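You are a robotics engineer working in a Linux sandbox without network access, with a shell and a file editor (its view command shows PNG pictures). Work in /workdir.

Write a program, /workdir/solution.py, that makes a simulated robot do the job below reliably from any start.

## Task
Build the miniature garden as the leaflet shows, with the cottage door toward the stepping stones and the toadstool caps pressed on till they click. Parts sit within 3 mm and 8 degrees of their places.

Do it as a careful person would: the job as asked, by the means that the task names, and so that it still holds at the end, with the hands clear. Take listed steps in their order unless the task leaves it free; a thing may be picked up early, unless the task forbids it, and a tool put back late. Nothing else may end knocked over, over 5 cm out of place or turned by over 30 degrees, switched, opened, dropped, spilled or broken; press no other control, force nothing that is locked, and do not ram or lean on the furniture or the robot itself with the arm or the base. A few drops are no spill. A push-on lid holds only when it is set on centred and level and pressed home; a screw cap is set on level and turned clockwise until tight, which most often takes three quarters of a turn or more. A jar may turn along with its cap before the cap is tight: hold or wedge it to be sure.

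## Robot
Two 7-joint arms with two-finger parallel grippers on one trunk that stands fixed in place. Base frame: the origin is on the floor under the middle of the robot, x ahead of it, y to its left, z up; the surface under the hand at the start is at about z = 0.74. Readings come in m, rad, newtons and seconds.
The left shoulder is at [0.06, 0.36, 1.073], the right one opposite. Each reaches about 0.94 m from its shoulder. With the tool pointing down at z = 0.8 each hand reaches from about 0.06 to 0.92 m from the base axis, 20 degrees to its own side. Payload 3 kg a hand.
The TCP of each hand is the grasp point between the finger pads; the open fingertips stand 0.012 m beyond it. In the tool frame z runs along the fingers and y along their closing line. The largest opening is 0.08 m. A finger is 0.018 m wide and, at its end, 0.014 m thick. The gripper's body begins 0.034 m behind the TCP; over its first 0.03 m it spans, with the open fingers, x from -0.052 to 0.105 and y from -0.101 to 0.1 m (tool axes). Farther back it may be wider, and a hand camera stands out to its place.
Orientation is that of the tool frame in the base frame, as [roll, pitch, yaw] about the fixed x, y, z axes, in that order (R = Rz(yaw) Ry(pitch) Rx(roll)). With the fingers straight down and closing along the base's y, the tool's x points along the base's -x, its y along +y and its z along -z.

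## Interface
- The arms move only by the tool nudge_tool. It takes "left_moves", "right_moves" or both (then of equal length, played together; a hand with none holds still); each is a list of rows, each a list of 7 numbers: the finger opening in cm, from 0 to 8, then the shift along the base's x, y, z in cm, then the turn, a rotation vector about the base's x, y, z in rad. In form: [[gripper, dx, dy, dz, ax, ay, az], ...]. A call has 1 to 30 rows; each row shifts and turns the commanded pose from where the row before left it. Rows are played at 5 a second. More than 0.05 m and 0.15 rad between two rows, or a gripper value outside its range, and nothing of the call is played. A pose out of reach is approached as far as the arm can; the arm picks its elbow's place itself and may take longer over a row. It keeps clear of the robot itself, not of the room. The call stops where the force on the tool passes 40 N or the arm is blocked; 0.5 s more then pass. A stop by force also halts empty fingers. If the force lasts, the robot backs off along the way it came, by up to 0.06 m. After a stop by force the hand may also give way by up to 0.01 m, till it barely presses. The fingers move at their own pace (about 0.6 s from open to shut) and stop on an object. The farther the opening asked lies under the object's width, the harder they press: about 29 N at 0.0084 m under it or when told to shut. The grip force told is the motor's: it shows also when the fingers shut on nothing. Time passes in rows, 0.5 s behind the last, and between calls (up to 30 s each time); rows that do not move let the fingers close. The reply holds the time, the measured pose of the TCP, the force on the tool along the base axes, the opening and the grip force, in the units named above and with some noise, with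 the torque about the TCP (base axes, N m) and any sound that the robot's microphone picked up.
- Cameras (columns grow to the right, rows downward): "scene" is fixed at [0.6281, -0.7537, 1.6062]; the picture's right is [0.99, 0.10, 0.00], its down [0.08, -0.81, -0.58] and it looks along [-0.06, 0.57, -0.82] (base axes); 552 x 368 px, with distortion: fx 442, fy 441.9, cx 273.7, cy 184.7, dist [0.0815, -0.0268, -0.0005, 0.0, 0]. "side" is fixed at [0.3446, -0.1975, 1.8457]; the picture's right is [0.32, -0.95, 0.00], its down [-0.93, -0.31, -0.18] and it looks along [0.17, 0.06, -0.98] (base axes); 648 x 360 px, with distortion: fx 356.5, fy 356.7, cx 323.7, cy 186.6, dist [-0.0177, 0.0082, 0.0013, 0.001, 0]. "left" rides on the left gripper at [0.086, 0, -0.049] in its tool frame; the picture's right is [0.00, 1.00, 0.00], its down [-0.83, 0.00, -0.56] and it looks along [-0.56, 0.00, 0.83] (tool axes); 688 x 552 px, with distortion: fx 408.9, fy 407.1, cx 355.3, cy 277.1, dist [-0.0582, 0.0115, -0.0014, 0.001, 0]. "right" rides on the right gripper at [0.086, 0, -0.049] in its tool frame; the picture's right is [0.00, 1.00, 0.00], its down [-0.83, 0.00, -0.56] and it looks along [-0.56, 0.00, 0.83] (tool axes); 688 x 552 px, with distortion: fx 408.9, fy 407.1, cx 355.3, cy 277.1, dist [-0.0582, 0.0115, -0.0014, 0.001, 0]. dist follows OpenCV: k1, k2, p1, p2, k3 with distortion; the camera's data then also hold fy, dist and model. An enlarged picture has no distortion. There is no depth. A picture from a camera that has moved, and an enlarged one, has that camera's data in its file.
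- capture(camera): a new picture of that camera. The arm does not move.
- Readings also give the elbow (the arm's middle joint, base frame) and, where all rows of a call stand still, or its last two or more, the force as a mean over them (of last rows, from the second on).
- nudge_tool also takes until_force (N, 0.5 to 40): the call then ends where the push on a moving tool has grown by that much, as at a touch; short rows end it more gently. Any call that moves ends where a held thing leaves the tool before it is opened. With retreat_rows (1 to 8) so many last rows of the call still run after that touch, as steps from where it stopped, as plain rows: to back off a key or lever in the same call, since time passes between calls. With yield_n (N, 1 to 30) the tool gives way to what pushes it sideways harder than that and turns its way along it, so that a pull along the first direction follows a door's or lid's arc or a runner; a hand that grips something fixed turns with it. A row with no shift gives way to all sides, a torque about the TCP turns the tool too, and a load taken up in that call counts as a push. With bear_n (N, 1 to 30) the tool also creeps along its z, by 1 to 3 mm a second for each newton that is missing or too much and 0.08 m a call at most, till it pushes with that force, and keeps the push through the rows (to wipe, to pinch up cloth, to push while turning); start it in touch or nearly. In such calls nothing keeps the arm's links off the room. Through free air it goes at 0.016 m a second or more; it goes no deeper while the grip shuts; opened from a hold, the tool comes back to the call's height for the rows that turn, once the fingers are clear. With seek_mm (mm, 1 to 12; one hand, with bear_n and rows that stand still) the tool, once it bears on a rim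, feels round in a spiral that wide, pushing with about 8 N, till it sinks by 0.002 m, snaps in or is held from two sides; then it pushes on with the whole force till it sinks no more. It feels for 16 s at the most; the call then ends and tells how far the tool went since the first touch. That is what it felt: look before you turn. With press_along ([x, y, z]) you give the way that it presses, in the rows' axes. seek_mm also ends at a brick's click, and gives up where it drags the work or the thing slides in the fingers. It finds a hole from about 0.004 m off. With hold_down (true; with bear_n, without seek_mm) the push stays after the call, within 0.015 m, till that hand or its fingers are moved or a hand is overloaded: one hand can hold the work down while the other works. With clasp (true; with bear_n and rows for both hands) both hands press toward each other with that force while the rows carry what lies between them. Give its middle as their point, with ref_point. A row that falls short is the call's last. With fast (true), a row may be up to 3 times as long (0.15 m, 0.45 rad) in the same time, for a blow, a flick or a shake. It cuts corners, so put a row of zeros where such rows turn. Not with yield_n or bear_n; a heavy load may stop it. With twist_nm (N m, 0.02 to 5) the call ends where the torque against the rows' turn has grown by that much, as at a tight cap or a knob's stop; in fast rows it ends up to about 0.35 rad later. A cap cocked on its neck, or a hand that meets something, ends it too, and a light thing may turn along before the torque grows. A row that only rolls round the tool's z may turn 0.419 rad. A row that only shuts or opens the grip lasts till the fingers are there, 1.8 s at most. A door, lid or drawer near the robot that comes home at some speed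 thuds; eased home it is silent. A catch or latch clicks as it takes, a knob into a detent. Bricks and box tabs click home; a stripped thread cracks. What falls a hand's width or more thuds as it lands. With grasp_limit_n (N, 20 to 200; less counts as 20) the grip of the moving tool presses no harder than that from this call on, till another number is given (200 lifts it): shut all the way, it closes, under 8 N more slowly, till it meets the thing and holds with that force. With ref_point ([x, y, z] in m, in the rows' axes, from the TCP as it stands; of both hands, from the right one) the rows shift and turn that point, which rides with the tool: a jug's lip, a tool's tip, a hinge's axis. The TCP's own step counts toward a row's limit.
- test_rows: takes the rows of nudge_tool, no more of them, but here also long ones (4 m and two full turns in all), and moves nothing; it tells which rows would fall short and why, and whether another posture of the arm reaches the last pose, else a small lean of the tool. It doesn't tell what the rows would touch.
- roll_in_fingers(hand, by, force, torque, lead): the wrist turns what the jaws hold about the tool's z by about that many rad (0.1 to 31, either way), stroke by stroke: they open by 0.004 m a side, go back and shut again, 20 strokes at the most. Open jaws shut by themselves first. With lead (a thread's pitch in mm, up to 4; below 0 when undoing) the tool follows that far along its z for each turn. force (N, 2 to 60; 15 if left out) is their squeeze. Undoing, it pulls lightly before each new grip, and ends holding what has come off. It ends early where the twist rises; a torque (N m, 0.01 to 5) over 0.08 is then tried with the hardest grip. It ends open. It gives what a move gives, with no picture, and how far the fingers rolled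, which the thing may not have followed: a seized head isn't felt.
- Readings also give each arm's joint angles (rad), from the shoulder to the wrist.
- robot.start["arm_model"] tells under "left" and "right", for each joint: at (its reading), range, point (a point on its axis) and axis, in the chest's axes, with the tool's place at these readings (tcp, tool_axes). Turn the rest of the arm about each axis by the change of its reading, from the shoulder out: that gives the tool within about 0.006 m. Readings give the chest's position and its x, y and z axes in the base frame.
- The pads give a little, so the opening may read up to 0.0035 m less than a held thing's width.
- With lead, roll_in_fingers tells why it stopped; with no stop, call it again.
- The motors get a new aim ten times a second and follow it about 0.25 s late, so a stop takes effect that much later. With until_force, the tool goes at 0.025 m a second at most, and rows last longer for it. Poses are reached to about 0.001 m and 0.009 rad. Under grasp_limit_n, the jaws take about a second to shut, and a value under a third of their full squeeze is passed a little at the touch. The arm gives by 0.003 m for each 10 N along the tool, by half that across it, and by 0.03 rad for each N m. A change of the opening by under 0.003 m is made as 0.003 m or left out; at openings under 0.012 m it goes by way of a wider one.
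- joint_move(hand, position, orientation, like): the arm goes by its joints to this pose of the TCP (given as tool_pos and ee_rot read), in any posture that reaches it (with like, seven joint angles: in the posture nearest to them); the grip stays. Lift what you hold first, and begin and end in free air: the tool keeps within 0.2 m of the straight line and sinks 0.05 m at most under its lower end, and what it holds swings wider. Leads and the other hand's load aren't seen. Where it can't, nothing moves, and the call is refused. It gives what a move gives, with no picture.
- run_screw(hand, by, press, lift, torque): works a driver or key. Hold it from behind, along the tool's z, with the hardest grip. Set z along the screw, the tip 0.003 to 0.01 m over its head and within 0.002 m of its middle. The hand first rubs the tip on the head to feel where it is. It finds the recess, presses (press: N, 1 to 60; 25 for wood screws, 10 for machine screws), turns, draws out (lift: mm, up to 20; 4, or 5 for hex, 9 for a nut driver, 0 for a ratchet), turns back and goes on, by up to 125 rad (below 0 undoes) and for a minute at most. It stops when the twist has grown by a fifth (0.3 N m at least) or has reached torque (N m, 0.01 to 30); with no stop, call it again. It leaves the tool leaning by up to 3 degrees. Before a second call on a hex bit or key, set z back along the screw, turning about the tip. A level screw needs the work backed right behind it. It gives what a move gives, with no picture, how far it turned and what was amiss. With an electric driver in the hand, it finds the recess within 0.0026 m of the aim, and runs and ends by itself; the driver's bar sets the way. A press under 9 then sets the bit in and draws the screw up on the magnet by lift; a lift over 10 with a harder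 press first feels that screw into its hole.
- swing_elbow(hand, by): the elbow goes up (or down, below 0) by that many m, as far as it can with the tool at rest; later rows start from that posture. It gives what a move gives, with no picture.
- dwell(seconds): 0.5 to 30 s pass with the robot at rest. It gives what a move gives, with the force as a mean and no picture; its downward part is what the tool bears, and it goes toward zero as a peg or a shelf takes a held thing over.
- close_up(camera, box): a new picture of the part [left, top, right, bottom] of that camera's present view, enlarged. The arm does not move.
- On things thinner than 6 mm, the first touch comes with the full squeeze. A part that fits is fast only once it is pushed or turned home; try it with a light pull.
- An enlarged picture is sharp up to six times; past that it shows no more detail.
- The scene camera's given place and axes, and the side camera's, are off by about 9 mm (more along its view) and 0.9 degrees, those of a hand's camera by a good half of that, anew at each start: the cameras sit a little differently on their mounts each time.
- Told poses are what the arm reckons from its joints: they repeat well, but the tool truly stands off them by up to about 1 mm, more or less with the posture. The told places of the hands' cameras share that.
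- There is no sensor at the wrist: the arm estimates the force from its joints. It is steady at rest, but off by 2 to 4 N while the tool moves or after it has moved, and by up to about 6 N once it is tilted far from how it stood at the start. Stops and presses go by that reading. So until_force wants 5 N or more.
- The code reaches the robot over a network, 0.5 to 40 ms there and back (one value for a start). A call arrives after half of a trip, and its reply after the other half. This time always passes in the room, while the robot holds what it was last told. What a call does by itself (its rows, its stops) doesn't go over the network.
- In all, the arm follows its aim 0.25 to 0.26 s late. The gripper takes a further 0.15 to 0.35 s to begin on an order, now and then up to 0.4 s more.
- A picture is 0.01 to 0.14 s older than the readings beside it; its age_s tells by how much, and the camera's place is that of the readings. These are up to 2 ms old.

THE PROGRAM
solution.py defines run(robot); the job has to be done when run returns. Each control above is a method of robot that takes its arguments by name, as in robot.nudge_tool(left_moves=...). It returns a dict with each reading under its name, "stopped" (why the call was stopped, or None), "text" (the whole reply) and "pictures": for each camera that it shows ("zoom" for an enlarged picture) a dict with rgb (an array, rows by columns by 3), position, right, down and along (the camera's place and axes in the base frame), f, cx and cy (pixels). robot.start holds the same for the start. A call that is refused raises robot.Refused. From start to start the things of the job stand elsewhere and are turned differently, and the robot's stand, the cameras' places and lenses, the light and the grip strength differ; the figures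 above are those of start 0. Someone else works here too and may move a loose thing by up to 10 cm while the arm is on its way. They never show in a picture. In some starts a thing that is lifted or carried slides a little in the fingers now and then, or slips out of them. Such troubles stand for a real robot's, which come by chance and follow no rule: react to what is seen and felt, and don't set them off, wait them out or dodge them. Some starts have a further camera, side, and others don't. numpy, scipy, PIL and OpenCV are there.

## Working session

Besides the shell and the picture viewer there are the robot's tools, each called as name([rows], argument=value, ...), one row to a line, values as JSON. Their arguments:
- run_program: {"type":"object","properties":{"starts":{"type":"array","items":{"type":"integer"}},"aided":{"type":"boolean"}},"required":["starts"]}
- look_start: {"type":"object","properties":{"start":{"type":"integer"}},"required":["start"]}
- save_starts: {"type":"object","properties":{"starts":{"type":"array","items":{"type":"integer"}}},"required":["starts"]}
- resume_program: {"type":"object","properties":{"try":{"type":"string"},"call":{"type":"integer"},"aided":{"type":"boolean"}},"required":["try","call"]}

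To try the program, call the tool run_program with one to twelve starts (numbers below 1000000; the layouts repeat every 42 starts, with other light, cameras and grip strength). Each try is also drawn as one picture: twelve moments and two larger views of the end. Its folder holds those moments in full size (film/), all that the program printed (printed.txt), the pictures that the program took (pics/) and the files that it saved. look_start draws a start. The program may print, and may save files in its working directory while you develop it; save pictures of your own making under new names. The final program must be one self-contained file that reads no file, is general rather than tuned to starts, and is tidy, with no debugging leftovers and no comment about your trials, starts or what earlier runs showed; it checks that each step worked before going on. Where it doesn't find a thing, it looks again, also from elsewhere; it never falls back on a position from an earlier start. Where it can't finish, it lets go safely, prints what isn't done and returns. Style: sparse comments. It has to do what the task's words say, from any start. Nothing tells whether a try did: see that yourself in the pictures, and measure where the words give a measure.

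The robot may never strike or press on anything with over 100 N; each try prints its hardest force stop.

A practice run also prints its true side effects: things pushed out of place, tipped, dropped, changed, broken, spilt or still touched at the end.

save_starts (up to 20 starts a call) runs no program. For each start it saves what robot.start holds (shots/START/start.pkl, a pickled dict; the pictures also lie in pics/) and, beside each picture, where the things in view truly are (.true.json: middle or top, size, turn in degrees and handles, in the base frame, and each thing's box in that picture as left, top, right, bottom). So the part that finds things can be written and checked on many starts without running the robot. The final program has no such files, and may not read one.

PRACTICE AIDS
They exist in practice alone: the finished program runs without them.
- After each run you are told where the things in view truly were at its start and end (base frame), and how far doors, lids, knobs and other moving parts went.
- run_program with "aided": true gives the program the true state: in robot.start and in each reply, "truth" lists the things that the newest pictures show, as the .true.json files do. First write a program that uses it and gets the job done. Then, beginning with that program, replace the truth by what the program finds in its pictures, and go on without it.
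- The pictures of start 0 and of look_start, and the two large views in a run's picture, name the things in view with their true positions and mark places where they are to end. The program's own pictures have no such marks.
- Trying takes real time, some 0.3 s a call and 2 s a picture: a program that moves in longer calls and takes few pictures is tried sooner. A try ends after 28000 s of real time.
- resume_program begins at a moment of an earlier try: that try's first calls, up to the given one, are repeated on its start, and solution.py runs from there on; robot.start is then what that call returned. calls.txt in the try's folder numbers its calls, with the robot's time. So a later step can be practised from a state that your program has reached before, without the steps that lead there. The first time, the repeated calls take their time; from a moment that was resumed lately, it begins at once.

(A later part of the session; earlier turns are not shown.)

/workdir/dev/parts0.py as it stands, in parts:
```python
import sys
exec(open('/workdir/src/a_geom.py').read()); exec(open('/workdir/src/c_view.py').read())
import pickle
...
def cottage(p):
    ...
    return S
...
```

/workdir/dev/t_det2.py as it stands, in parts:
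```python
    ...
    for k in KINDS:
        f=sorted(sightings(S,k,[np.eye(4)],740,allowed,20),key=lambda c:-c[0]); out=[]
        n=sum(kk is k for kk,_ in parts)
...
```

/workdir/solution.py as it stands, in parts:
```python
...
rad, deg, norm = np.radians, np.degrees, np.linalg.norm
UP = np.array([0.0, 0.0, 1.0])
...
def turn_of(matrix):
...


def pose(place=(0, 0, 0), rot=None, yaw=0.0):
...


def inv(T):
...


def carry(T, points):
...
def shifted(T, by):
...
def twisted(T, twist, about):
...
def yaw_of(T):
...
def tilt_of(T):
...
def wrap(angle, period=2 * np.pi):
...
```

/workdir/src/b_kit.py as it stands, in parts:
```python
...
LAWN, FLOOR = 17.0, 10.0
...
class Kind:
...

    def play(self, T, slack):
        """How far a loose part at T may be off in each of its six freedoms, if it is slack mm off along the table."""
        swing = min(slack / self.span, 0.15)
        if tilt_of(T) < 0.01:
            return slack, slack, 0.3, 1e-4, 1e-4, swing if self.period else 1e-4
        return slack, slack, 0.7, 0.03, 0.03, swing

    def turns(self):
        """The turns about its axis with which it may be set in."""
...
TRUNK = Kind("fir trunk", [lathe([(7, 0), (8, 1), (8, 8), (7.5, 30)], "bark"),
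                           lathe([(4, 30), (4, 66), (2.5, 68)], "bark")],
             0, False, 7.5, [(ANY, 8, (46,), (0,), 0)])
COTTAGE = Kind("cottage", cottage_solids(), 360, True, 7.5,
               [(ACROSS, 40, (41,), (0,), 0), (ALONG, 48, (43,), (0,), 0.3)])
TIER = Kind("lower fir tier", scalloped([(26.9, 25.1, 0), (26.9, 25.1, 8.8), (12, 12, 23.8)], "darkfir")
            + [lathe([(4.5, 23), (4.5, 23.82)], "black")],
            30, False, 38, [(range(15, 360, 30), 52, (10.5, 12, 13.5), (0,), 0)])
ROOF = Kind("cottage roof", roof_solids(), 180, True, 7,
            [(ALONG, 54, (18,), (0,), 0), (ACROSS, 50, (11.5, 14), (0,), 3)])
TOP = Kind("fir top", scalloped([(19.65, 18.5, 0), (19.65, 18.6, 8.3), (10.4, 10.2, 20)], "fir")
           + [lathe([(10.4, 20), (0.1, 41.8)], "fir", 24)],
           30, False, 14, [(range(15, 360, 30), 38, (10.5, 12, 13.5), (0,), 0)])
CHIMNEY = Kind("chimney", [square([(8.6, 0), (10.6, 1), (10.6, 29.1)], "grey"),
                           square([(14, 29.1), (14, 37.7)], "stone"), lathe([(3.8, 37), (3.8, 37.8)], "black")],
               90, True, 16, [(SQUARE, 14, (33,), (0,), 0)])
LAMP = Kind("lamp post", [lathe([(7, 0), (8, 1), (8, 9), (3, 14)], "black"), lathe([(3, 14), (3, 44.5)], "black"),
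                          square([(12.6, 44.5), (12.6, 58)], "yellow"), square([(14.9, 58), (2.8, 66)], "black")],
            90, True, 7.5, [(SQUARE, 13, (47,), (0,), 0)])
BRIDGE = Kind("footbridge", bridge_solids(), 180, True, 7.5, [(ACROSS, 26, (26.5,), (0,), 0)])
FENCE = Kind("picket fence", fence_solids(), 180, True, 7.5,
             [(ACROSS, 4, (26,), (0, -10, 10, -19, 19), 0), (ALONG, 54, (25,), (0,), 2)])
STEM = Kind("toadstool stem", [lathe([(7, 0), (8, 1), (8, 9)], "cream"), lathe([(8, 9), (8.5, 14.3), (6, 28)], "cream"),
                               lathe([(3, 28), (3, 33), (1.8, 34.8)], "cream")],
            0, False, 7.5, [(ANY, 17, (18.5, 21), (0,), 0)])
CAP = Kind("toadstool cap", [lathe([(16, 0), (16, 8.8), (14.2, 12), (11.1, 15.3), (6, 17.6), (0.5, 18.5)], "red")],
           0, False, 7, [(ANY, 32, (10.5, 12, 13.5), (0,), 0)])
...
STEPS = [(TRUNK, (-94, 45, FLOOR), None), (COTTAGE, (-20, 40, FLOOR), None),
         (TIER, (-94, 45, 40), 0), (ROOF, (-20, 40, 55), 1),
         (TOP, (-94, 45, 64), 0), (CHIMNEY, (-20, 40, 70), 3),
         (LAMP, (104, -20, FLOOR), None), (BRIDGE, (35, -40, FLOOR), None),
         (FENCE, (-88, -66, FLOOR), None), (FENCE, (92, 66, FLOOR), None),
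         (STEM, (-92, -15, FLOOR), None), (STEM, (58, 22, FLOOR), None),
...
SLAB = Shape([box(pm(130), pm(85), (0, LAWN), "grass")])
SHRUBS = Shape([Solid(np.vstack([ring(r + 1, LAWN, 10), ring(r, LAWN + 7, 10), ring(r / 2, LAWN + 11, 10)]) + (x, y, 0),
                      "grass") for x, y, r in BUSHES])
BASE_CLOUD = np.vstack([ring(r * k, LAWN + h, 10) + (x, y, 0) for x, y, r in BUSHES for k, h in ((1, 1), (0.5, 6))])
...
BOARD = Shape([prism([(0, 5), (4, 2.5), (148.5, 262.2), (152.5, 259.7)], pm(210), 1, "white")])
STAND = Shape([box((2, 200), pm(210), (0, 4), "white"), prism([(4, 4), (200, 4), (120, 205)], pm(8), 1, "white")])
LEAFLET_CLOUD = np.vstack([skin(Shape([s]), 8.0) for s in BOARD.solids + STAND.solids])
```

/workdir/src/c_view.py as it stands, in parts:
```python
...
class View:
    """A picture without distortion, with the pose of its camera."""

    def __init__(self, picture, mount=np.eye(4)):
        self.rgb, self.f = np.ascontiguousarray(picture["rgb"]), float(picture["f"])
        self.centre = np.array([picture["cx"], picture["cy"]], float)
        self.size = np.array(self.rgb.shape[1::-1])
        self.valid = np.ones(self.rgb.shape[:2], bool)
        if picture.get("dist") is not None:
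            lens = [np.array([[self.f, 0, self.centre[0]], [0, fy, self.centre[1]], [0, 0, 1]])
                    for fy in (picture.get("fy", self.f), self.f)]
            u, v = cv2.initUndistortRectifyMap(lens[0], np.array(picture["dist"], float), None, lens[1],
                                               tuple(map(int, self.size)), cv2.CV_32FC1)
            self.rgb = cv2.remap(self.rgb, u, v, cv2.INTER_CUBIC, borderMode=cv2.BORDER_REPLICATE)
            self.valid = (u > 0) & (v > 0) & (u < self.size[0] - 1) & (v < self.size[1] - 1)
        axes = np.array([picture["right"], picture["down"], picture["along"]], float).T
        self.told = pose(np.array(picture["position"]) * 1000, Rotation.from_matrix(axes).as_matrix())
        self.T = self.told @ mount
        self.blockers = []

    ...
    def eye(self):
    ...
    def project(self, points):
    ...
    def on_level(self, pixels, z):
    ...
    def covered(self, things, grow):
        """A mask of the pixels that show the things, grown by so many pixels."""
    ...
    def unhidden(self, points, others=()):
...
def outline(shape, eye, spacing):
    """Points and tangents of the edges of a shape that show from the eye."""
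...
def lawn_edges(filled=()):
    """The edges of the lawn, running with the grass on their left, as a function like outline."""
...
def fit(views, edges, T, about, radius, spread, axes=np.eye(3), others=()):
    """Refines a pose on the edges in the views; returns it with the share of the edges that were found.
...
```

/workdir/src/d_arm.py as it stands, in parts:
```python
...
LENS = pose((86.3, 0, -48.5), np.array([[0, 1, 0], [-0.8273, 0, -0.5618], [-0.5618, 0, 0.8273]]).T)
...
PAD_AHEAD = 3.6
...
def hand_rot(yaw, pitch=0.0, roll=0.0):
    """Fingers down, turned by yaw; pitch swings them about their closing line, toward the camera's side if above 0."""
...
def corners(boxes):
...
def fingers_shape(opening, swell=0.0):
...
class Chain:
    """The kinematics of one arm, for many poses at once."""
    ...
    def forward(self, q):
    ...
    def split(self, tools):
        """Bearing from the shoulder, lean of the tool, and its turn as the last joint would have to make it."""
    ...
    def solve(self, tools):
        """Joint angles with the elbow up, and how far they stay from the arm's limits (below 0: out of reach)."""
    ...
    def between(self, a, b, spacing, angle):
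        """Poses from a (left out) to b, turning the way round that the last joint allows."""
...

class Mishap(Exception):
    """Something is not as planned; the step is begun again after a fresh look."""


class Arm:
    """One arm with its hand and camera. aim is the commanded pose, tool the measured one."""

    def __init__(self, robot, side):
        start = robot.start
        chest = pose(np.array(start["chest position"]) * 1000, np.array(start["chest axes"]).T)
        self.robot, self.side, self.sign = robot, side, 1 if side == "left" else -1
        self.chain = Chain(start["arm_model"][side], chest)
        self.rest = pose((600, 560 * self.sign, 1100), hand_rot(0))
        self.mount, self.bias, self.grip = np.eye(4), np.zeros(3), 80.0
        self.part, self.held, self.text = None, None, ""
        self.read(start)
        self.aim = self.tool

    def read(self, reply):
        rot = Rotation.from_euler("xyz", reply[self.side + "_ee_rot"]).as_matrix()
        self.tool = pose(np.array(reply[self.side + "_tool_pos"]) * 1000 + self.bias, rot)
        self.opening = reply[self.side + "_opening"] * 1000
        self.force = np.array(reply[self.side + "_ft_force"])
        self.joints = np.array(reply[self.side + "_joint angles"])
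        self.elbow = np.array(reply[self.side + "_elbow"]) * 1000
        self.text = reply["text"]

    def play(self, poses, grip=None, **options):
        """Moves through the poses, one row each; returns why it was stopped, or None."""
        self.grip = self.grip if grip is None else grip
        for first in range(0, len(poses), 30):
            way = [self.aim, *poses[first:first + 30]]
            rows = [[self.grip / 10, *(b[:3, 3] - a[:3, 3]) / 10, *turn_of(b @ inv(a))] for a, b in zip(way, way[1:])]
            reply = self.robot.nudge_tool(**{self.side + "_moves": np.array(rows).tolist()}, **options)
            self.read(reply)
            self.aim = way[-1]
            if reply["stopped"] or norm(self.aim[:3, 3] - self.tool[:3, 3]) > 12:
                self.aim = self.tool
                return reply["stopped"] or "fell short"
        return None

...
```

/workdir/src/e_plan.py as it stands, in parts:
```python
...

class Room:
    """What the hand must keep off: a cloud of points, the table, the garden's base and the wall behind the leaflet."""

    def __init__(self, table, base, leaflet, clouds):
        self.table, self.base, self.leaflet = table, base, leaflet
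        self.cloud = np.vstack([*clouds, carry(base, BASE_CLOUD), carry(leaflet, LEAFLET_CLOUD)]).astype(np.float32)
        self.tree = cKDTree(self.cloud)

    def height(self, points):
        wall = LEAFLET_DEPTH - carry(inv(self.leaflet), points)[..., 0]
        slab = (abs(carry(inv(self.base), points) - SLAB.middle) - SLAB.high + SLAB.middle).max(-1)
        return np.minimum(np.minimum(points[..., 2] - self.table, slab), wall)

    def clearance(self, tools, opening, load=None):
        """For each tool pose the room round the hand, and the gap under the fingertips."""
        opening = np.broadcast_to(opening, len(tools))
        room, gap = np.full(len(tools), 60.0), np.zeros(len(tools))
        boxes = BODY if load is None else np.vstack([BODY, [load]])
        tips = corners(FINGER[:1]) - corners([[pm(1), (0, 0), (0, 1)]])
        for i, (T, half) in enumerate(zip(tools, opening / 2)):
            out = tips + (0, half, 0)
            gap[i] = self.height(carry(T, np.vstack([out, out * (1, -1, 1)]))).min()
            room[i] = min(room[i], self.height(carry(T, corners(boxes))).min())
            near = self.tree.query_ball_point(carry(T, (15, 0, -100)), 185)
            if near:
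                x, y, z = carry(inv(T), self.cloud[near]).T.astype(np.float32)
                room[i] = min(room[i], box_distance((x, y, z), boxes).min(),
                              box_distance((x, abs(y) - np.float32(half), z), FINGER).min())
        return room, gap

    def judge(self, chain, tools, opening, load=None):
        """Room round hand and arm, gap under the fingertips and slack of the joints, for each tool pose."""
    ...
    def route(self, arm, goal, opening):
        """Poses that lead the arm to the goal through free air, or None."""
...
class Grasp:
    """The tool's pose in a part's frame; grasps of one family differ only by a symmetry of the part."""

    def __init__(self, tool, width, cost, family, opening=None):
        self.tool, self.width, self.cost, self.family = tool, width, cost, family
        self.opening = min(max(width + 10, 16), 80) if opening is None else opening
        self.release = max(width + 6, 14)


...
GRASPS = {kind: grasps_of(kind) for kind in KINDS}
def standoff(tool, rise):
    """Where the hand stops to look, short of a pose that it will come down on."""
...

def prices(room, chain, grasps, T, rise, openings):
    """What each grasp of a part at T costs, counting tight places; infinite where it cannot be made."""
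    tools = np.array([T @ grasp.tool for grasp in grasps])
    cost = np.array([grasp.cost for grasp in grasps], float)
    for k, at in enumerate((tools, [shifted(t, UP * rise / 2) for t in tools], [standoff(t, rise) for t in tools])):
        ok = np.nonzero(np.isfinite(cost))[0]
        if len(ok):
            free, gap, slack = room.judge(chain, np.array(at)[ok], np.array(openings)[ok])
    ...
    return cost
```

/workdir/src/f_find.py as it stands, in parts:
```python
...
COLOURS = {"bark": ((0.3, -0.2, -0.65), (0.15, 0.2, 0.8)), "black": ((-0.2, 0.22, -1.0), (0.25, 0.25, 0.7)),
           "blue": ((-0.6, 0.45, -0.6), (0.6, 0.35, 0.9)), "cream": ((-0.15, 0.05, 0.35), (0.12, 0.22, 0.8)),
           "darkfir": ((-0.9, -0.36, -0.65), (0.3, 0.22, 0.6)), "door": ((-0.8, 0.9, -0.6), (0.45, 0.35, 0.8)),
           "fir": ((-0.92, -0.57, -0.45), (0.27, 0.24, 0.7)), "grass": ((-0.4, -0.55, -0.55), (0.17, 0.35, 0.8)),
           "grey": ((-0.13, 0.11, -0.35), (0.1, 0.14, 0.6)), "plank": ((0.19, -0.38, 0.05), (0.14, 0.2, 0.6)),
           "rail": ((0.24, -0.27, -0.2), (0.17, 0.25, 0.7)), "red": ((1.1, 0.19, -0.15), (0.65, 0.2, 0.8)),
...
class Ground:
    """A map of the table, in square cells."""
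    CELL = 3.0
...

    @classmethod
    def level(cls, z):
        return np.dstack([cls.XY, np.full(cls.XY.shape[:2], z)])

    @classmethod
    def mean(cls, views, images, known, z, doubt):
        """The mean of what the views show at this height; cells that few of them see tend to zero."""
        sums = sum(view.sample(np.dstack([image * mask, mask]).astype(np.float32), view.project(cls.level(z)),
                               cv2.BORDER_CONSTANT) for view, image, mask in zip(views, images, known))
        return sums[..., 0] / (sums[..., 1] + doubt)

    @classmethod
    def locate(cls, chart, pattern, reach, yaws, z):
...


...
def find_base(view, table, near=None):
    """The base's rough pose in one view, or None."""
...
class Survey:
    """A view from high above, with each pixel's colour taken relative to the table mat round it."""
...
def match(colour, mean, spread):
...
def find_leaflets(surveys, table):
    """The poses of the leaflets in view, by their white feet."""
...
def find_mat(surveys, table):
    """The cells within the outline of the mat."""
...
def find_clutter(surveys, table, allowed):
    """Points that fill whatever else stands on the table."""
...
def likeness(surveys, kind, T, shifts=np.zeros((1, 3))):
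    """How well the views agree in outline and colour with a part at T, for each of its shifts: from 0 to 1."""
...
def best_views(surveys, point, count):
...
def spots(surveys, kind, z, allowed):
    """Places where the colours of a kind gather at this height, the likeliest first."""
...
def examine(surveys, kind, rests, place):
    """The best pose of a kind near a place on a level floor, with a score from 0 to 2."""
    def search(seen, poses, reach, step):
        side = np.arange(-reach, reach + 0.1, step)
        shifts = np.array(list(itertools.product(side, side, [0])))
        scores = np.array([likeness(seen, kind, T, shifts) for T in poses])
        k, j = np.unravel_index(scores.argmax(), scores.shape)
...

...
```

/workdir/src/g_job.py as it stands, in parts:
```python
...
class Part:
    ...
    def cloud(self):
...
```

```bash
cd /workdir && python3 - <<'E'
p='src/e_plan.py'; s=open(p).read()
a=s.index('class Room'); b=s.index('    def clearance')
s=s[:a]+'''class Room:
    """What the hand must keep off: a cloud of points, a level floor, the garden's base and the wall."""

    def __init__(self, floor, wall, base, clouds):
        self.floor, self.wall, self.base = floor, wall, base
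        self.cloud = np.vstack([*clouds, carry(base, BASE_CLOUD)]).astype(np.float32)
        self.tree = cKDTree(self.cloud)

    def height(self, points):
        slab = (abs(carry(inv(self.base), points) - SLAB.middle) - SLAB.high + SLAB.middle).max(-1)
        return np.minimum(np.minimum(points[..., 2] - self.floor, slab), self.wall - points[..., 0])

'''+s[b:]
s=s.replace("Grasp:\n    \"\"\"The tool's pose in a part's frame; grasps of one family differ only by a symmetry of the part.\"\"\"","Grasp:\n    \"\"\"The tool's pose in a part's frame; grasps of one family differ only by a symmetry of the part.\"\"\"")
a=s.index('def prices')
s=s[:a]+'''def prices(room, chain, tools, openings, rise):
    """What it costs to come down on each tool pose, counting tight places; infinite where it cannot be done."""
    tools, cost = np.array(tools), np.zeros(len(tools))
    openings = np.broadcast_to(openings, len(tools))
    for k, at in enumerate((tools, [shifted(t, UP * rise / 2) for t in tools], [standoff(t, rise) for t in tools])):
        ok = np.nonzero(np.isfinite(cost))[0]
        if len(ok):
            free, gap, slack = room.judge(chain, np.array(at)[ok], openings[ok])
            tight = np.maximum(0, 10 - free) / (4 if k else 2) + np.maximum(0, 0.25 - slack) * 2
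            cost[ok] += np.where((free > 2) & (gap > 1), tight, np.inf)
    return cost
'''
open(p,'w').write(s)

p='src/d_arm.py'; s=open(p).read()
a=s.index('class Mishap')
s=s[:a]+'''class Mishap(Exception):
    """Something is not as planned; the step is begun again. where: a place that needs a fresh look."""

    def __init__(self, what, where=None):
        super().__init__(what)
        self.where = where


class Arm:
    """One arm with its hand and camera.

    aim is the commanded pose, tool the measured one, haven the last pose in free air; held is the pose of the part
    in the tool's frame; offset takes what the arm tells into the frame that both arms share.
    """

    def __init__(self, robot, side):
        start = robot.start
        chest = pose(np.array(start["chest position"]) * 1000, np.array(start["chest axes"]).T)
        self.robot, self.side, self.sign = robot, side, 1 if side == "left" else -1
        self.chain = Chain(start["arm_model"][side], chest)
        self.rest = pose((600, 560 * self.sign, 1100), hand_rot(0))
        self.mount, self.offset, self.bias, self.grip = np.eye(4), np.zeros(3), np.zeros(3), 80.0
        self.part, self.grasp, self.held, self.heard = None, None, None, ""
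        self.read(start)
        self.aim, self.haven = self.tool, None

    def read(self, reply):
        rot = Rotation.from_euler("xyz", reply[self.side + "_ee_rot"]).as_matrix()
        self.tool = pose(np.array(reply[self.side + "_tool_pos"]) * 1000 + self.bias, rot)
        self.opening = reply[self.side + "_opening"] * 1000
        self.force = np.array(reply[self.side + "_ft_force"])
        self.joints = np.array(reply[self.side + "_joint angles"])
        self.elbow = np.array(reply[self.side + "_elbow"]) * 1000
        self.heard += str(reply.get("heard", ""))

    def rebias(self, by):
        self.bias, self.tool, self.aim = self.bias + by, shifted(self.tool, by), shifted(self.aim, by)

    def play(self, poses, grip=None, **options):
        """Moves through the poses, one row each; returns why it was stopped, or None."""
        self.grip = self.grip if grip is None else grip
        for first in range(0, len(poses), 30):
            way = [self.aim, *poses[first:first + 30]]
            rows = [[self.grip / 10, *(b[:3, 3] - a[:3, 3]) / 10, *turn_of(b @ inv(a))] for a, b in zip(way, way[1:])]
            reply = self.robot.nudge_tool(**{self.side + "_moves": np.array(rows).tolist()}, **options)
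            self.read(reply)
            self.aim = way[-1]
            if reply["stopped"] or norm(self.aim[:3, 3] - self.tool[:3, 3]) > 14:
                note("stopped", reply["stopped"], self.force, self.opening)
                self.aim = self.tool
                return reply["stopped"] or "fell short"
        return None

    def settle(self):
        """Takes part of what is left between aim and tool in free air as drift of the aim."""
        gap = np.r_[self.tool[:3, 3] - self.aim[:3, 3], turn_of(self.tool @ inv(self.aim))]
        self.aim = twisted(self.aim, gap * (0.3 if norm(gap[:3]) < 2 else 1), self.aim[:3, 3])

    def raise_elbow(self):
        """Brings the arm back toward the posture for which its way is planned."""
        q, _ = self.chain.solve(self.tool[None])
        if norm(self.chain.forward(q)[2][0, 3] - self.elbow) > 70:
            note("swing", self.joints, q[0])
            self.read(self.robot.swing_elbow(hand=self.side, by=0.2))
            self.aim = self.tool
            self.play([self.aim] * 2)

    def line(self, *goals, step=12, grip=None, **options):
        poses, last = [], self.aim
        for goal in goals:
            poses += [last] * bool(poses) + self.chain.between(last, goal, step, 0.06)
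            last = goal
        return self.play(poses + [last] * (not options), grip, **options)

    def glide(self, *goals, **options):
        stopped = self.line(*goals, **options)
        if stopped:
            raise Mishap(f"the {self.side} arm was stopped: {stopped}", self.tool[:3, 3])
        self.settle()

    def set_grip(self, grip):
        return self.play([self.aim] * 5, grip)

    def load(self):
        if self.part is None:
            return None
        points = carry(self.held, self.part.kind.cloud)
        return np.c_[points.min(0), points.max(0)]

    def look(self, points=None):
        """A picture from the hand's camera, enlarged round the points if there are any."""
        if points is None:
            picture = self.robot.capture(camera=self.side)["pictures"][self.side]
        else:
            lens = View(self.robot.start["pictures"][self.side])
            lens.T = self.tool @ LENS @ self.mount
            pixels = np.clip(lens.project(points), 0, lens.size)
            half = lens.size / 2 * np.clip((np.ptp(pixels, axis=0) / lens.size).max() * 1.1, 0.17, 1)
            middle = np.clip((pixels.min(0) + pixels.max(0)) / 2, half, lens.size - half)
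            frame = np.r_[middle - half, middle + half].astype(int).tolist()
            picture = self.robot.close_up(camera=self.side, box=frame)["pictures"]["zoom"]
        view = View(picture, self.mount, self.offset)
        view.tool = view.told @ inv(LENS)
        view.blockers = [(fingers_shape(max(self.opening, 0), 1.0 if self.mount[:3, 3].any() else 5.0), view.tool)]
        if self.part is not None:
            view.blockers.append((self.part.kind.shape, view.tool @ self.held))
        if norm(view.tool[:3, 3] - self.tool[:3, 3]) < 2:
            self.rebias(view.tool[:3, 3] - self.tool[:3, 3])
        return view

    def find_load(self):
        """Sees how the part sits between the fingers; returns whether it was found there."""
        kind = self.part.kind
        for slack, swings in ((1, [0]), (3, [0, -0.3, 0.3, -0.6, 0.6])):
            view = self.look(carry(self.tool @ self.held, corners([kind.bounds(4 * slack)])))
            del view.blockers[1:]
            pads, spread = carry(view.tool, (0, 0, PAD_AHEAD)), np.array([1.5, 0.5, 1.0, 0.01, 0.04, 0.015]) * slack
            guesses = [twisted(view.tool @ self.held, np.r_[0, 0, 0, view.tool[:3, 1] * swing], pads) for swing in swings]
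            T, share = max((fit([view], kind.edges, T, pads, kind.shape.radius, spread, view.tool[:3, :3]) for T in guesses),
                           key=lambda result: result[1])
            held = inv(view.tool) @ T
            note("held", held[:3, 3] - self.held[:3, 3], deg(turn_of(held @ inv(self.held))), "tilt", deg(tilt_of(T)), share, views=[view], part=(kind, T))
            if share > (0.7 if slack == 1 else 0.55):
                self.held = held
                return True
        return False
'''
open(p,'w').write(s)

p='src/c_view.py'; s=open(p).read()
s=s.replace("def __init__(self, picture, mount=np.eye(4)):","def __init__(self, picture, mount=np.eye(4), offset=0):").replace('np.array(picture["position"]) * 1000, Rot','np.array(picture["position"]) * 1000 + offset, Rot')
open(p,'w').write(s)
p='src/b_kit.py'; s=open(p).read()
s=s.replace('''    def play(self, T''','''    def bounds(self, margin):
        return np.c_[self.shape.low - margin, self.shape.high + margin]

    def play(self, T''')
open(p,'w').write(s)
E
cat > src/g_world.py <<'E'


# ---------------------------------------------------------------- what is known of the table

class Part:
    """A part and its pose; step is its place in the leaflet once it sits in the garden."""

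    def __init__(self, kind, T):
        self.kind, self.T, self.step = kind, T, None

    def middle(self):
        return carry(self.T, self.kind.shape.middle)

    def around(self, margin):
        return carry(self.T, corners([self.kind.bounds(margin)]))


class World:
    """The table and what stands on it; a part in a hand is not among the parts."""

    def __init__(self):
        self.table, self.wall, self.base, self.leaflets = 740.0, np.inf, None, []
        self.mat, self.clutter, self.parts = None, np.zeros((0, 3)), []

    def built(self, step):
        return next((p for p in self.parts if p.step == step), None)

    def loose(self, kind=None):
        return [p for p in self.parts if p.step is None and kind in (None, p.kind)]

    def room(self, without=None, blind=0):
        """The room for a hand; blind: the height over the table up to which unknown things may reach."""
        clouds = [carry(p.T, p.kind.cloud) for p in self.parts if p is not without]
        clouds += [carry(T, LEAFLET_CLOUD) for T in self.leaflets]
        return Room(self.table + blind, self.wall, np.eye(4) if self.base is None else self.base, [self.clutter, *clouds])

    def scenery(self):
        return [(shape, T) for T in self.leaflets for shape in (BOARD, STAND)]

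    def hiding(self, without=None):
        shapes = [(p.kind.shape, p.T) for p in self.parts if p is not without]
        return shapes + self.scenery() + [(SLAB, self.base), (SHRUBS, self.base)]

    def over_base(self, points, margin):
        return (abs(carry(inv(self.base), points)[..., :2]) < SLAB.high[:2] + margin).all(-1)

    def refit(self, part, views, spread):
        """Corrects a part's pose if enough of its edges show; returns their share."""
        T, share = fit(views, part.kind.edges, part.T, part.middle(), part.kind.shape.radius, spread, others=self.hiding(part))
        note("refit", part.kind.name, T[:3, 3], T[:3, 3] - part.T[:3, 3], deg(turn_of(T @ inv(part.T))), share, views=views, part=(part.kind, T))
        if share > 0.5:
            part.T = T
        return share

    def refit_base(self, views, spread, about, guess=None):
        """Corrects the base's pose, with all that sits on it; returns whether it was found."""
        edges = lawn_edges([STEPS[p.step][1][:2] for p in self.parts if p.step is not None])
        guess = self.base if guess is None else guess
        riders = [(p.kind.shape, guess @ inv(self.base) @ p.T) for p in self.parts if p.step is not None]
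        T, share = fit(views, edges, guess, about, 130, spread, others=[*riders, (SHRUBS, guess)])
        note("base", carry(T @ inv(self.base), about) - about, deg(wrap(yaw_of(T) - yaw_of(self.base))), share, views=views, edges=(edges, T))
        if share > 0.45:
            for part in self.parts:
                if part.step is not None:
                    part.T = T @ inv(self.base) @ part.T
            self.base = T
        return share > 0.45

    def seat(self, step):
        """Where the part of a step belongs: on the base, or on the part that carries it."""
        _, seat, on = STEPS[step]
        if on is None:
            return self.base @ pose(seat)
        support = self.built(on)
        yaw = yaw_of(support.T if support.kind.keyed else self.base)
        return pose(carry(support.T, np.subtract(seat, STEPS[on][1])), yaw=yaw)

    def in_place(self, part, step):
        kind, seat, _ = STEPS[step]
        off = inv(self.base @ pose(seat)) @ part.T
        askew = abs(wrap(yaw_of(off), kind.period)) if kind.keyed else 0
        return norm(off[:2, 3]) < 2.8 and abs(off[2, 3]) < 2.8 and max(tilt_of(off), askew) < rad(7)

    def study(self, views):
        """Surveys of the views in which the leaflets and the garden count as background."""
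        surveys = [Survey(view, self.table) for view in views]
        garden = [(p.kind.shape, p.T) for p in self.parts if p.step is not None]
        for s in surveys:
            s.known &= ~s.view.covered(self.scenery() + garden, 2)
            s.known &= Ground.holds(self.mat, s.view.on_level(s.view.pixels(), self.table))
            lawn = s.view.covered([(SLAB, self.base), (SHRUBS, self.base)], 3)
            s.odd[lawn] *= np.clip(1 - 3 * match(s.colour[lawn], *COLOURS["lawn"]), 0, 1)
        return surveys

    def take_stock(self, surveys, wanted, fallen):
        """Forgets loose parts that have gone from where they were, and looks for those that are wanted."""
        for part in self.loose():
            near = best_views(surveys, part.middle(), 3)
            if len(near) > 1 and likeness(near, part.kind, part.T, Ground.shifts(4, 2)).max() < 0.42:
                note("gone", part.kind.name, part.T[:3, 3])
                self.parts.remove(part)
        for kind in (CAP, ROOF, TIER, TOP, BRIDGE, TRUNK, FENCE, COTTAGE, LAMP, STEM, CHIMNEY):
            missing, doubtful = wanted.count(kind) - sum(p.kind is kind for p in self.parts), []
            for score, T in self.sightings(surveys, kind, fallen) if missing > 0 else ():
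                note("sighting", kind.name, T[:3, 3], deg(yaw_of(T)), deg(tilt_of(T)), score)
                doubtful.append((score, T))
                if score > 1.25:
                    missing -= self.admit(kind, T)
                if not missing:
                    break
            for score, T in sorted(doubtful, key=lambda sighting: -sighting[0]):
                if missing > 0 and score > 1.0:
                    missing -= self.admit(kind, T)

    def sightings(self, surveys, kind, fallen):
        upright, on_base = [np.eye(4)], self.over_base(Ground.level(0), 0)
        ways = [(upright + kind.rests(), 0, self.mat & ~on_base), (upright + kind.rests(), LAWN, on_base)]
        for rests, height, allowed in ways if fallen else [(upright, 0, self.mat & ~on_base)]:
            for part in self.parts:
                allowed = allowed & (norm(Ground.XY - part.middle()[:2], axis=2) > 0.8 * part.kind.span)
            floor = self.table + height
            for xy in spots(surveys, kind, floor + np.mean([carry(T, kind.shape.middle)[2] for T in rests]), allowed):
                score, T = examine(surveys, kind, rests, np.r_[xy, floor])
                if score > 0.8:
                    yield score, T

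    def admit(self, kind, T):
        """Adds a part unless another one fills its place."""
        part = Part(kind, T)
        free = all(norm(p.middle() - part.middle()) > 0.5 * (p.kind.span + kind.span) for p in self.parts)
        if free:
            self.parts.append(part)
        return free

    def map_clutter(self, surveys):
        for s in surveys:
            s.known &= ~s.view.covered(self.hiding(), 4)
        inner = binary_erosion(self.mat, iterations=5)
        self.clutter = find_clutter(surveys, self.table, inner & ~self.over_base(Ground.level(0), 5))

    def clearings(self, kind):
        """Free places on the table where a part may be set down, those in easy reach of both arms first."""
        places = Ground.level(self.table)[::10, ::10][binary_erosion(self.mat, iterations=20)[::10, ::10]]
        free = np.minimum(cKDTree(self.room().cloud[:, :2]).query(places[:, :2])[0] - kind.span, 70)
        cost = norm(places[:, :2] - (520, 0), axis=1) - 5 * free
        usable = (free > 20) & ~self.over_base(places, kind.span + 20)
        return places[usable][np.argsort(cost[usable])]
E
git -C /workdir status >/dev/null 2>&1; mv src/g_job.py dev/old_job.py
cat > src/h_job.py <<'E'


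# ---------------------------------------------------------------- the job

RISE = 42
# Tool places and pitches from which a hand surveys its half of the table.
OUTLOOKS = [((580, 450, 1100), 35), ((720, 430, 1080), 15), ((680, 100, 1100), 15), ((580, 130, 1100), 35)]


class Job:
    def __init__(self, robot):
        self.arms, self.world = [Arm(robot, "right"), Arm(robot, "left")], World()

    # Moving and looking

    def travel(self, arm, goal, grip=None, blind=0):
        for other in self.arms:
            if other is not arm and goal is not arm.rest and norm(other.aim[:3, 3] - other.rest[:3, 3]) > 20:
                self.travel(other, other.rest, blind=blind)
        poses = self.world.room(blind=blind).route(arm, goal, max(grip or 0, arm.opening))
        if poses is None:
            raise Mishap(f"there is no free way for the {arm.side} arm")
        arm.haven = None
        stopped = arm.play(poses + [goal], grip)
        if stopped:
            raise Mishap(f"the {arm.side} arm was stopped: {stopped}", arm.tool[:3, 3])
        arm.settle()
        arm.raise_elbow()
        arm.haven = arm.aim

    def vantage(self, arm, target, distance, yaw, pitch, blind):
        """The tool pose nearest to the wished one from which the camera looks at the target, or None."""
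        choices = sorted(itertools.product(range(-120, 121, 20), range(-45, 46, 15), (0, 40, 80, 140)),
                         key=lambda c: abs(c[0] - yaw) + 1.5 * abs(c[1] - pitch) + c[2])
        bearing, room, tools = arm.bearing(target), self.world.room(blind=blind), []
        for a, b, farther in choices:
            T = pose(rot=hand_rot(bearing + rad(a), rad(b)))
            tools.append(shifted(T, target - carry(T @ LENS, (0, -0.15 * distance, distance + farther))))
        for first in range(0, len(tools), 20):
            free, gap, slack = room.judge(arm.chain, tools[first:first + 20], 80, arm.load())
            for k in np.nonzero((free > 20) & (gap > 20) & (slack > 0.05))[0]:
                if room.route(arm, tools[first + k], 80) is not None:
                    return tools[first + k]
        return None

    def watch(self, arm, target, wishes, blind=0):
        """Views of the target, one for each wish of distance, yaw from the arm's bearing and pitch."""
        for distance, yaw, pitch in wishes:
            tool = self.vantage(arm, target, distance, yaw, pitch, blind)
            if tool is not None:
                self.travel(arm, tool, None if arm.part else 80, blind)
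                yield arm.look()

    def nearer_arm(self, place):
        """The arm to look at a place with: the one that is at work, unless the place lies far to the other side."""
        return min(self.arms, key=lambda arm: abs(place[1] - 360 * arm.sign) - 300 * (norm(arm.aim - arm.rest) > 20))

    def overlook(self, arm, shift=(0, 0, 0), yaw=0):
        views = []
        for place, pitch in OUTLOOKS:
            goal = pose(np.add(place, shift) * (1, arm.sign, 1), hand_rot(-arm.sign * rad(yaw), rad(pitch)))
            self.travel(arm, goal, None if arm.part else 80, 130)
            views.append(arm.look())
        return views

    # Finding things

    def calibrate(self, arm, views):
        """Learns how the arm's camera is mounted and where the base stands."""
        world = self.world
        rough = next((T for T in (find_base(view, world.table) for view in views[::-1]) if T is not None), world.base)
        if rough is None:
            return False
        for x, distance, yaw, pitch in ((0, 300, 50, 0), (70, 200, 0, -15), (-70, 200, 0, 30), (70, 200, -100, 30),
                                        (-70, 200, -100, 0)):
            views += self.watch(arm, carry(rough, (x, 0, LAWN)), [(distance, arm.sign * yaw, pitch)], 75)
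        seen = {view: find_base(view, world.table, rough) for view in views}
        seen = {view: fit([view], lawn_edges(), T, T[:3, 3], 130, (3, 3, 4, 0.002, 0.002, 0.015))
                for view, T in seen.items() if T is not None}
        seen = {view: T for view, (T, share) in seen.items() if share > 0.4 and norm(T[:3, 3] - rough[:3, 3]) < 35}
        if len(seen) < 4:
            return False
        base, mount, share = calibrate(list(seen), list(seen.values()), rough, arm.mount, 10)
        note("calibrated", arm.side, len(seen), base[:3, 3], deg(yaw_of(base)), mount[:3, 3], turn_of(mount) * 1000, share)
        if share < 0.6:
            return False
        offset = np.r_[0, 0, world.table - base[2, 3]]
        if world.base is not None and norm(world.base[:3, 3] - base[:3, 3]) < 5:
            offset = world.base[:3, 3] - base[:3, 3]
        world.base, arm.mount, arm.offset = shifted(base, offset), mount, arm.offset + offset
        arm.rebias(offset)
        for view in views:
            view.told = shifted(view.told, offset)
            view.T, view.blockers = view.told @ mount, [(fingers_shape(80, 1.0), view.told @ inv(LENS))]
        return True

    def survey(self):
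        world, views = self.world, []
        for arm in self.arms:
            for shift, yaw in (((0, 0, 0), 0), ((-40, -60, 20), 30), ((20, 40, 20), -30)):
                own = self.overlook(arm, shift, yaw)
                world.leaflets = find_leaflets([Survey(view, world.table) for view in views + own], world.table)
                if world.leaflets and self.calibrate(arm, own):
                    break
            else:
                raise Mishap("the garden's base or its leaflet was not found")
            views += own[:len(OUTLOOKS) + 1]
        surveys = [Survey(view, world.table) for view in views]
        world.mat = find_mat(surveys, world.table)
        world.wall = Ground.XY[world.mat][:, 0].max() + 20
        world.leaflets = [fit(views, lambda eye: outline(BOARD, eye, 4), T, T[:3, 3], 210, (1.5, 1.5, 0.3, 1e-4, 1e-4, 0.006))[0]
                          for T in find_leaflets(surveys, world.table)]
        surveys = world.study(views)
        world.take_stock(surveys, self.wanted(), False)
        world.map_clutter(surveys)
        note("surveyed", world.wall, [(T[:3, 3], deg(yaw_of(T))) for T in world.leaflets], len(world.parts), len(world.clutter), world=world)

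    def wanted(self):
        """The kinds of all parts that are not in a hand."""
        kinds = [kind for kind, _, _ in STEPS]
        for arm in self.arms:
            if arm.part is not None:
                kinds.remove(arm.part.kind)
        return kinds

    def look_round(self, place):
        """Looks afresh at what stands and lies round a place."""
        world, arm = self.world, self.nearer_arm(place)
        views = list(self.watch(arm, np.r_[place[:2], world.table], ((300, 0, 15), (280, 60, 0), (280, -60, 0)), 70))
        self.follow_base(views)
        world.take_stock(world.study(views), self.wanted(), True)

    def follow_base(self, views):
        """Finds the base anew if the views show that it has been moved."""
        world = self.world
        for view in views:
            T = find_base(view, world.table)
            if T is not None:
                world.refit_base(views, (2, 2, 0.2, 1e-4, 1e-4, 0.025), T[:3, 3], T)
                break

    def search(self):
        """Looks over the whole table, from other places each time, until no part is missing."""
        for shift, yaw in (((20, 40, 20), 25), ((-40, -30, 0), -25)):
            if len(self.world.parts) < len(self.wanted()):
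                views = [view for arm in self.arms for view in self.overlook(arm, shift, yaw)]
                self.follow_base(views)
                self.world.take_stock(self.world.study(views), self.wanted(), True)

    def find_door(self, cottage):
        """Settles which way the cottage faces, from views that show two of its walls."""
        world, place = self.world, cottage.middle()
        arm, views = self.nearer_arm(place), []
        askew = deg(wrap(yaw_of(cottage.T) + rad(45) - arm.bearing(place), rad(90)))
        for view in self.watch(arm, place, [(200, askew + a, -15) for a in (0, -90 * np.sign(askew), 90 * np.sign(askew))]):
            views.append(view)
            surveys = world.study(views)
            score, T = examine(surveys, COTTAGE, [np.eye(4)], np.r_[place[:2], world.table])
            if score > 1.1:
                front, back = (likeness(surveys, COTTAGE, T @ pose(yaw=yaw))[0] for yaw in (0, np.pi))
                note("door", deg(yaw_of(T)), score, front, back, views=[view], part=(COTTAGE, T))
                cottage.T = T if front > back else T @ pose(yaw=np.pi)
                if abs(front - back) > 0.025:
                    return
        world.parts.remove(cottage)
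        raise Mishap("the cottage's door was not seen", place)

    # Planning

    def landing(self, arm, room, tool, opening, goals, rise):
        """The cheapest of the goals for a part that has the tool at this pose in its frame, with its cost."""
        tools = np.array([goal @ tool for goal, _ in goals])
        cost = prices(room, arm.chain, tools, opening, rise) + [extra for _, extra in goals]
        cost += 0.1 * abs(arm.chain.split(tools)[2] - arm.chain.split(tools)[0])
        return cost.min(), goals[cost.argmin()][0]

    def seats(self, step):
        return [(self.world.seat(step) @ pose(yaw=yaw), 0) for yaw in STEPS[step][0].turns()]

    def stages(self, step):
        """Poses on the table from which a part can be taken anew, turned as in the garden if that can be."""
        kind, yaw = STEPS[step][0], yaw_of(self.world.base)
        return [(pose(place, yaw=yaw + a), k / 10 + kind.keyed * abs(wrap(a, kind.period or 1)))
                for k, place in enumerate(self.world.clearings(kind)[:12:2]) for a in rad(np.arange(0, 360, 30))]

    def choose(self, parts, goals, rise):
        """The cheapest way to bring one of the parts to one of the goals, as arm, part and grasp, or None."""
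        best, least = None, np.inf
        for arm, part in itertools.product(self.arms, parts):
            grasps, room, landings = GRASPS[part.kind], self.world.room(part), {}
            tools = np.array([part.T @ grasp.tool for grasp in grasps])
            cost = prices(room, arm.chain, tools, [g.opening for g in grasps], RISE) + [g.cost for g in grasps]
            cost += 0.1 * abs(arm.chain.split(tools)[2] - arm.chain.split(tools)[0]) + 0.3 * (norm(arm.aim - arm.rest) < 20)
            for k in np.argsort(cost):
                grasp = grasps[k]
                if cost[k] >= least:
                    break
                if grasp.family not in landings:
                    landings[grasp.family] = self.landing(arm, room, grasp.tool, grasp.release, goals, rise)[0]
                if cost[k] + landings[grasp.family] < least:
                    best, least = (arm, part, grasp), cost[k] + landings[grasp.family]
        note("chosen", least, best and (best[0].side, best[1].T[:3, 3], best[2].family))
        return best

    # Handling

    def fetch(self, step):
        """Takes up a part for the step; returns the arm that holds it."""
        world, kind = self.world, STEPS[step][0]
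        self.search()
        if not world.loose(kind):
            raise Mishap(f"no {kind.name} was found")
        if kind is COTTAGE and tilt_of(world.loose(kind)[0].T) < 0.3:
            self.find_door(world.loose(kind)[0])
        plan = self.choose(world.loose(kind), self.seats(step), kind.entry + 10) or \
            self.choose(world.loose(kind), self.stages(step), 15)
        if plan is None:
            raise Mishap(f"the {kind.name} cannot be grasped", world.loose(kind)[0].middle())
        self.pick(*plan)
        return plan[0]

    def pick(self, arm, part, grasp):
        world, kind = self.world, part.kind
        self.travel(arm, standoff(part.T @ grasp.tool, RISE), max(grasp.opening, 40))
        if world.refit(part, [arm.look(part.around(10))], kind.play(part.T, 2.5)) < 0.6:
            world.parts.remove(part)
            raise Mishap(f"the {kind.name} is not where it was", part.middle())
        tool = part.T @ grasp.tool
        if np.isinf(prices(world.room(part), arm.chain, [tool], grasp.opening, RISE)[0]):
            raise Mishap(f"the {kind.name} needs another grasp")
        arm.glide(shifted(tool, UP * 28), grip=grasp.opening)
        arm.glide(tool, step=4, until_force=8)
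        arm.set_grip(0)
        note("grip", arm.opening, grasp.width, arm.force, arm.tool[:3, 3] - tool[:3, 3])
        world.parts.remove(part)
        if abs(arm.opening + 1 - grasp.width) > 2.5:
            arm.set_grip(grasp.opening)
            raise Mishap(f"the {kind.name} was not gripped well", part.middle())
        arm.part, arm.grasp, arm.held = part, grasp, inv(arm.tool) @ part.T
        arm.glide(shifted(arm.aim, UP * 25), standoff(arm.aim, RISE), step=6)

    def check_load(self, arm):
        if not arm.find_load():
            raise Mishap(f"the {arm.part.kind.name} is not seen in the hand")

    def deliver(self, arm, step):
        """Puts the held part in its place, or on the table if it cannot get there with this grasp."""
        self.check_load(arm)
        kind, room, tool = arm.part.kind, self.world.room(), inv(arm.held)
        cost, goal = self.landing(arm, room, tool, arm.grasp.release, self.seats(step), kind.entry + 10)
        if np.isfinite(cost):
            self.insert(arm, step, goal)
        else:
            self.set_down(arm, self.stages(step))

    def lower(self, arm, goal, entry):
        """Lets the held part down on the goal till it bears; returns how far it stays above it."""
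        tool = goal @ inv(arm.held)
        arm.glide(shifted(tool, UP * (entry + 10)), shifted(tool, UP * (entry + 2.5)), step=8)
        note("hover", (arm.tool @ arm.held)[:3, 3] - goal[:3, 3], arm.force)
        arm.line(shifted(tool, -UP * 5), step=2, until_force=10)
        note("down", (arm.tool @ arm.held)[:3, 3] - goal[:3, 3], arm.force, arm.heard)
        if arm.opening < arm.grasp.width - 3.5:
            raise Mishap(f"the {arm.part.kind.name} left the hand")
        return (arm.tool @ arm.held)[2, 3] - goal[2, 3]

    def let_go(self, arm, goal):
        part = arm.part
        arm.line(arm.tool, grip=0)
        arm.set_grip(arm.grasp.release)
        arm.part, part.T = None, goal
        self.world.parts.append(part)
        arm.glide(shifted(arm.aim, UP * 25), standoff(arm.aim, RISE), step=6)
        return part

    def set_down(self, arm, goals):
        cost, goal = self.landing(arm, self.world.room(), inv(arm.held), arm.grasp.release, goals, 15)
        if np.isinf(cost):
            raise Mishap(f"there is no place to set the {arm.part.kind.name} down")
        self.travel(arm, standoff(goal @ inv(arm.held), 15))
        arm.find_load()
        self.lower(arm, goal, 2)
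        self.let_go(arm, goal)

    def sight(self, arm, step, planned):
        """The goal for the held part as it shows from the standoff, turned like the planned one."""
        world, (kind, _, on) = self.world, STEPS[step]
        if not world.refit_base([arm.look()], (0.8, 0.8, 0.3, 1e-4, 1e-4, 0.004), planned[:3, 3]):
            raise Mishap("the base is not where it was", world.base[:3, 3])
        support = world.built(on) if on is not None else None
        if support and world.refit(support, [arm.look(support.around(4))], support.kind.play(np.eye(4), 0.7)) < 0.5:
            raise Mishap(f"the {support.kind.name} is not seen in its place", support.middle())
        self.check_load(arm)
        goal = world.seat(step)
        yaw = yaw_of(planned) - yaw_of(goal)
        return goal @ pose(yaw=yaw - wrap(yaw, kind.period) if kind.keyed else yaw)

    def insert(self, arm, step, goal):
        kind = arm.part.kind
        self.travel(arm, standoff(goal @ inv(arm.held), kind.entry + 10))
        arm.heard = ""
        for aside in ((0, 0), (0, 0), (1.5, 0), (-1.5, 0), (0, 1.5), (0, -1.5)):
            goal = self.sight(arm, step, goal)
            if np.isinf(prices(self.world.room(), arm.chain, [goal @ inv(arm.held)], arm.grasp.release, kind.entry + 10)[0]):
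                raise Mishap(f"the {kind.name} has shifted in the hand")
            if self.lower(arm, shifted(goal, (*aside, 0)), kind.entry) < 3.5:
                break
            arm.glide(shifted(goal @ inv(arm.held), UP * (kind.entry + 10)), arm.haven, step=6)
        else:
            raise Mishap(f"the {kind.name} does not go in")
        if kind is CAP and "snap" not in arm.heard:
            arm.line(shifted(goal @ inv(arm.held), -UP * 8), step=1, until_force=25)
            note("press", (arm.tool @ arm.held)[:3, 3] - goal[:3, 3], arm.force, arm.heard)
        part = self.let_go(arm, goal)
        self.verify(arm, part, step)
        if kind is CAP and "snap" not in arm.heard:
            self.press_home(arm, part)

    def verify(self, arm, part, step):
        """Counts the part as built if it is seen in its place, from where the hand stands or from elsewhere."""
        world, put = self.world, part.T
        spread = 0.8, 0.8, 0.5, 0.015, 0.015, 0.03 if part.kind.period else 1e-4
        share = world.refit(part, [arm.look(part.around(6))], spread)
        if share < 0.6 or not world.in_place(part, step):
            part.T, views = put, list(self.watch(arm, part.middle(), ((170, 50, 0), (170, -50, 0))))
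            world.refit_base(views, (1, 1, 0.3, 1e-4, 1e-4, 0.005), put[:3, 3])
            share = world.refit(part, views, np.multiply(spread, 2))
        if share < 0.5:
            world.parts.remove(part)
            raise Mishap(f"the {part.kind.name} is not seen in its place", part.middle())
        if not world.in_place(part, step):
            raise Mishap(f"the {part.kind.name} does not sit well")
        part.step = step

    def press_home(self, arm, cap):
        """Presses on a cap with the shut fingers till it clicks."""
        crown = carry(cap.T, UP * CAP.shape.high[2])
        tools = [pose(crown + UP * 12, hand_rot(yaw)) for yaw in rad(np.arange(0, 360, 15))]
        cost = prices(self.world.room(cap), arm.chain, tools, 0, 10) + [0.1 * norm(turn_of(T @ inv(arm.aim))) for T in tools]
        if np.isfinite(cost.min()):
            tool = tools[cost.argmin()]
            self.travel(arm, standoff(tool, 0), 0)
            arm.glide(shifted(tool, UP * 4))
            arm.line(shifted(tool, -UP * 11), step=1, until_force=32)
            note("pressed", arm.tool[:3, 3] - tool[:3, 3], arm.force, arm.heard)
            arm.glide(arm.haven, step=6)
        if "snap" not in arm.heard:
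            print("A toadstool cap was pressed on, but no click was heard.")

    def recover(self, mishap):
        """Brings the hands into free air, and looks where things may have changed."""
        where = mishap.where
        for arm in self.arms:
            if arm.part is not None and arm.opening < max(arm.grasp.width - 5, 1):
                arm.part, where = None, arm.tool[:3, 3]
            if arm.haven is not None and norm(arm.aim[:3, 3] - arm.haven[:3, 3]) > 10:
                arm.line(shifted(arm.aim, UP * np.clip(arm.haven[2, 3] - arm.aim[2, 3], 0, 25)), arm.haven, step=6)
        if where is not None:
            self.look_round(where)

    def carry_out(self, step):
        mishap = None
        for _ in range(8):
            try:
                if mishap is not None:
                    self.recover(mishap)
                mishap = None
                self.deliver(next((arm for arm in self.arms if arm.part), None) or self.fetch(step), step)
            except Mishap as error:
                print(f"Step {step + 1}: {error}.")
                note("MISHAP", error)
                mishap = error
            if self.world.built(step):
                return

    def build(self):
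        self.survey()
        for step, (kind, _, on) in enumerate(STEPS):
            note("STEP", step, kind.name)
            if on is None or self.world.built(on):
                self.carry_out(step)
            if not self.world.built(step):
                print("Not done:", kind.name)
                break
        for arm in self.arms:
            self.travel(arm, arm.rest)


def run(robot):
    Job(robot).build()
E
python3 - <<'E'
p='/workdir/src/f_find.py'; s=open(p).read()
s=s.replace('''    @classmethod
    def mean(''','''    @classmethod
    def holds(cls, mask, points):
        i, j = np.moveaxis(np.clip((points[..., :2] - cls.XY[0, 0]) / cls.CELL, 0, np.subtract(mask.shape, 1)).astype(int), -1, 0)
        return mask[i, j]

    @staticmethod
    def shifts(reach, step):
        side = np.arange(-reach, reach + 0.1, step)
        return np.array(list(itertools.product(side, side, [0])))

    @classmethod
    def mean(''').replace('''        side = np.arange(-reach, reach + 0.1, step)
        shifts = np.array(list(itertools.product(side, side, [0])))
''','''        shifts = Ground.shifts(reach, step)
''')
open(p,'w').write(s)
p='/workdir/src/d_arm.py'; s=open(p).read()
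s=s.replace('''    def rebias(''','''    def bearing(self, place):
        return np.arctan2(*(place - self.chain.shoulder)[1::-1])

    def rebias(''')
open(p,'w').write(s)
E
cat > dev/shim.py <<'E'


# ---------------------------------------------------------------- development only
import time as _time, pickle as _pickle, traceback as _tb
np.set_printoptions(precision=2, suppress=True, linewidth=200)
_LOG, _N, _F = [], [0], []


def note(*words, views=(), part=None, edges=None, world=None):
    if not _F:
        _F.append(open("notes.txt", "w"))
    print(_N[0], *[round(float(w), 2) if isinstance(w, (float, np.floating)) else w for w in words], file=_F[0], flush=True)
    if world is not None:
        _pickle.dump({**vars(world), "parts": [(p.kind.name, p.T, p.step) for p in world.parts]}, open("world.pkl", "wb"))
    for v in views[-1:]:
        fn, T = (part[0].edges, part[1]) if part else edges
        im = v.rgb.copy()
        pts = carry(T, fn(carry(inv(T), v.eye))[0])
        for q in v.project(pts[v.unhidden(pts)]):
            cv2.circle(im, (int(np.clip(q[0], -99, 999) * 8), int(np.clip(q[1], -99, 999) * 8)), 7, (255, 0, 255), -1, cv2.LINE_AA, 3)
        cv2.imwrite("dbg_%03d_%s.jpg" % (_N[0], str(words[0])), im[::-1, ::-1, ::-1])


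class _Rec:
    def __init__(self, robot):
        self._r, self.start, self.Refused = robot, robot.start, robot.Refused

    def __getattr__(self, name):
        def call(**k):
            _N[0] += 1
            r = getattr(self._r, name)(**k)
            _LOG.append((name, k, {**r, "pictures": {c: {**p, "rgb": None} for c, p in r.get("pictures", {}).items()}}))
            return r
        return call


_run = run


def run(robot):
    t = _time.time()
    try:
        _run(_Rec(robot))
    except Exception:
        print(_tb.format_exc()[-700:])
    finally:
        print("real time", round(_time.time() - t), "cpu", round(_time.process_time()))
        _pickle.dump((robot.start, _LOG), open("log.pkl", "wb"))
E
cat > dev/build.py <<'E'
import sys,glob,re,ast
src=''.join(open(f).read() for f in sorted(glob.glob('/workdir/src/*.py')))
if 'final' in sys.argv:
    lines=src.split('\n'); drop=set()
    for n in ast.walk(ast.parse(src)):
        if isinstance(n,ast.Expr) and isinstance(n.value,ast.Call) and getattr(n.value.func,'id','')=='note': drop|=set(range(n.lineno-1,n.end_lineno))
    src='\n'.join(l for i,l in enumerate(lines) if i not in drop)
else:
    src+=open('/workdir/dev/shim.py').read()
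    for f in sys.argv[1:]: src+=open(f).read()
compile(src,'solution.py','exec')
open('/workdir/solution.py','w').write(src); print(len(src.split('\n')),'lines')
E
python3 dev/build.py; python3 -m pyflakes solution.py 2>&1 | head
```

```text
1681 lines
python3.13: No module named pyflakes
```

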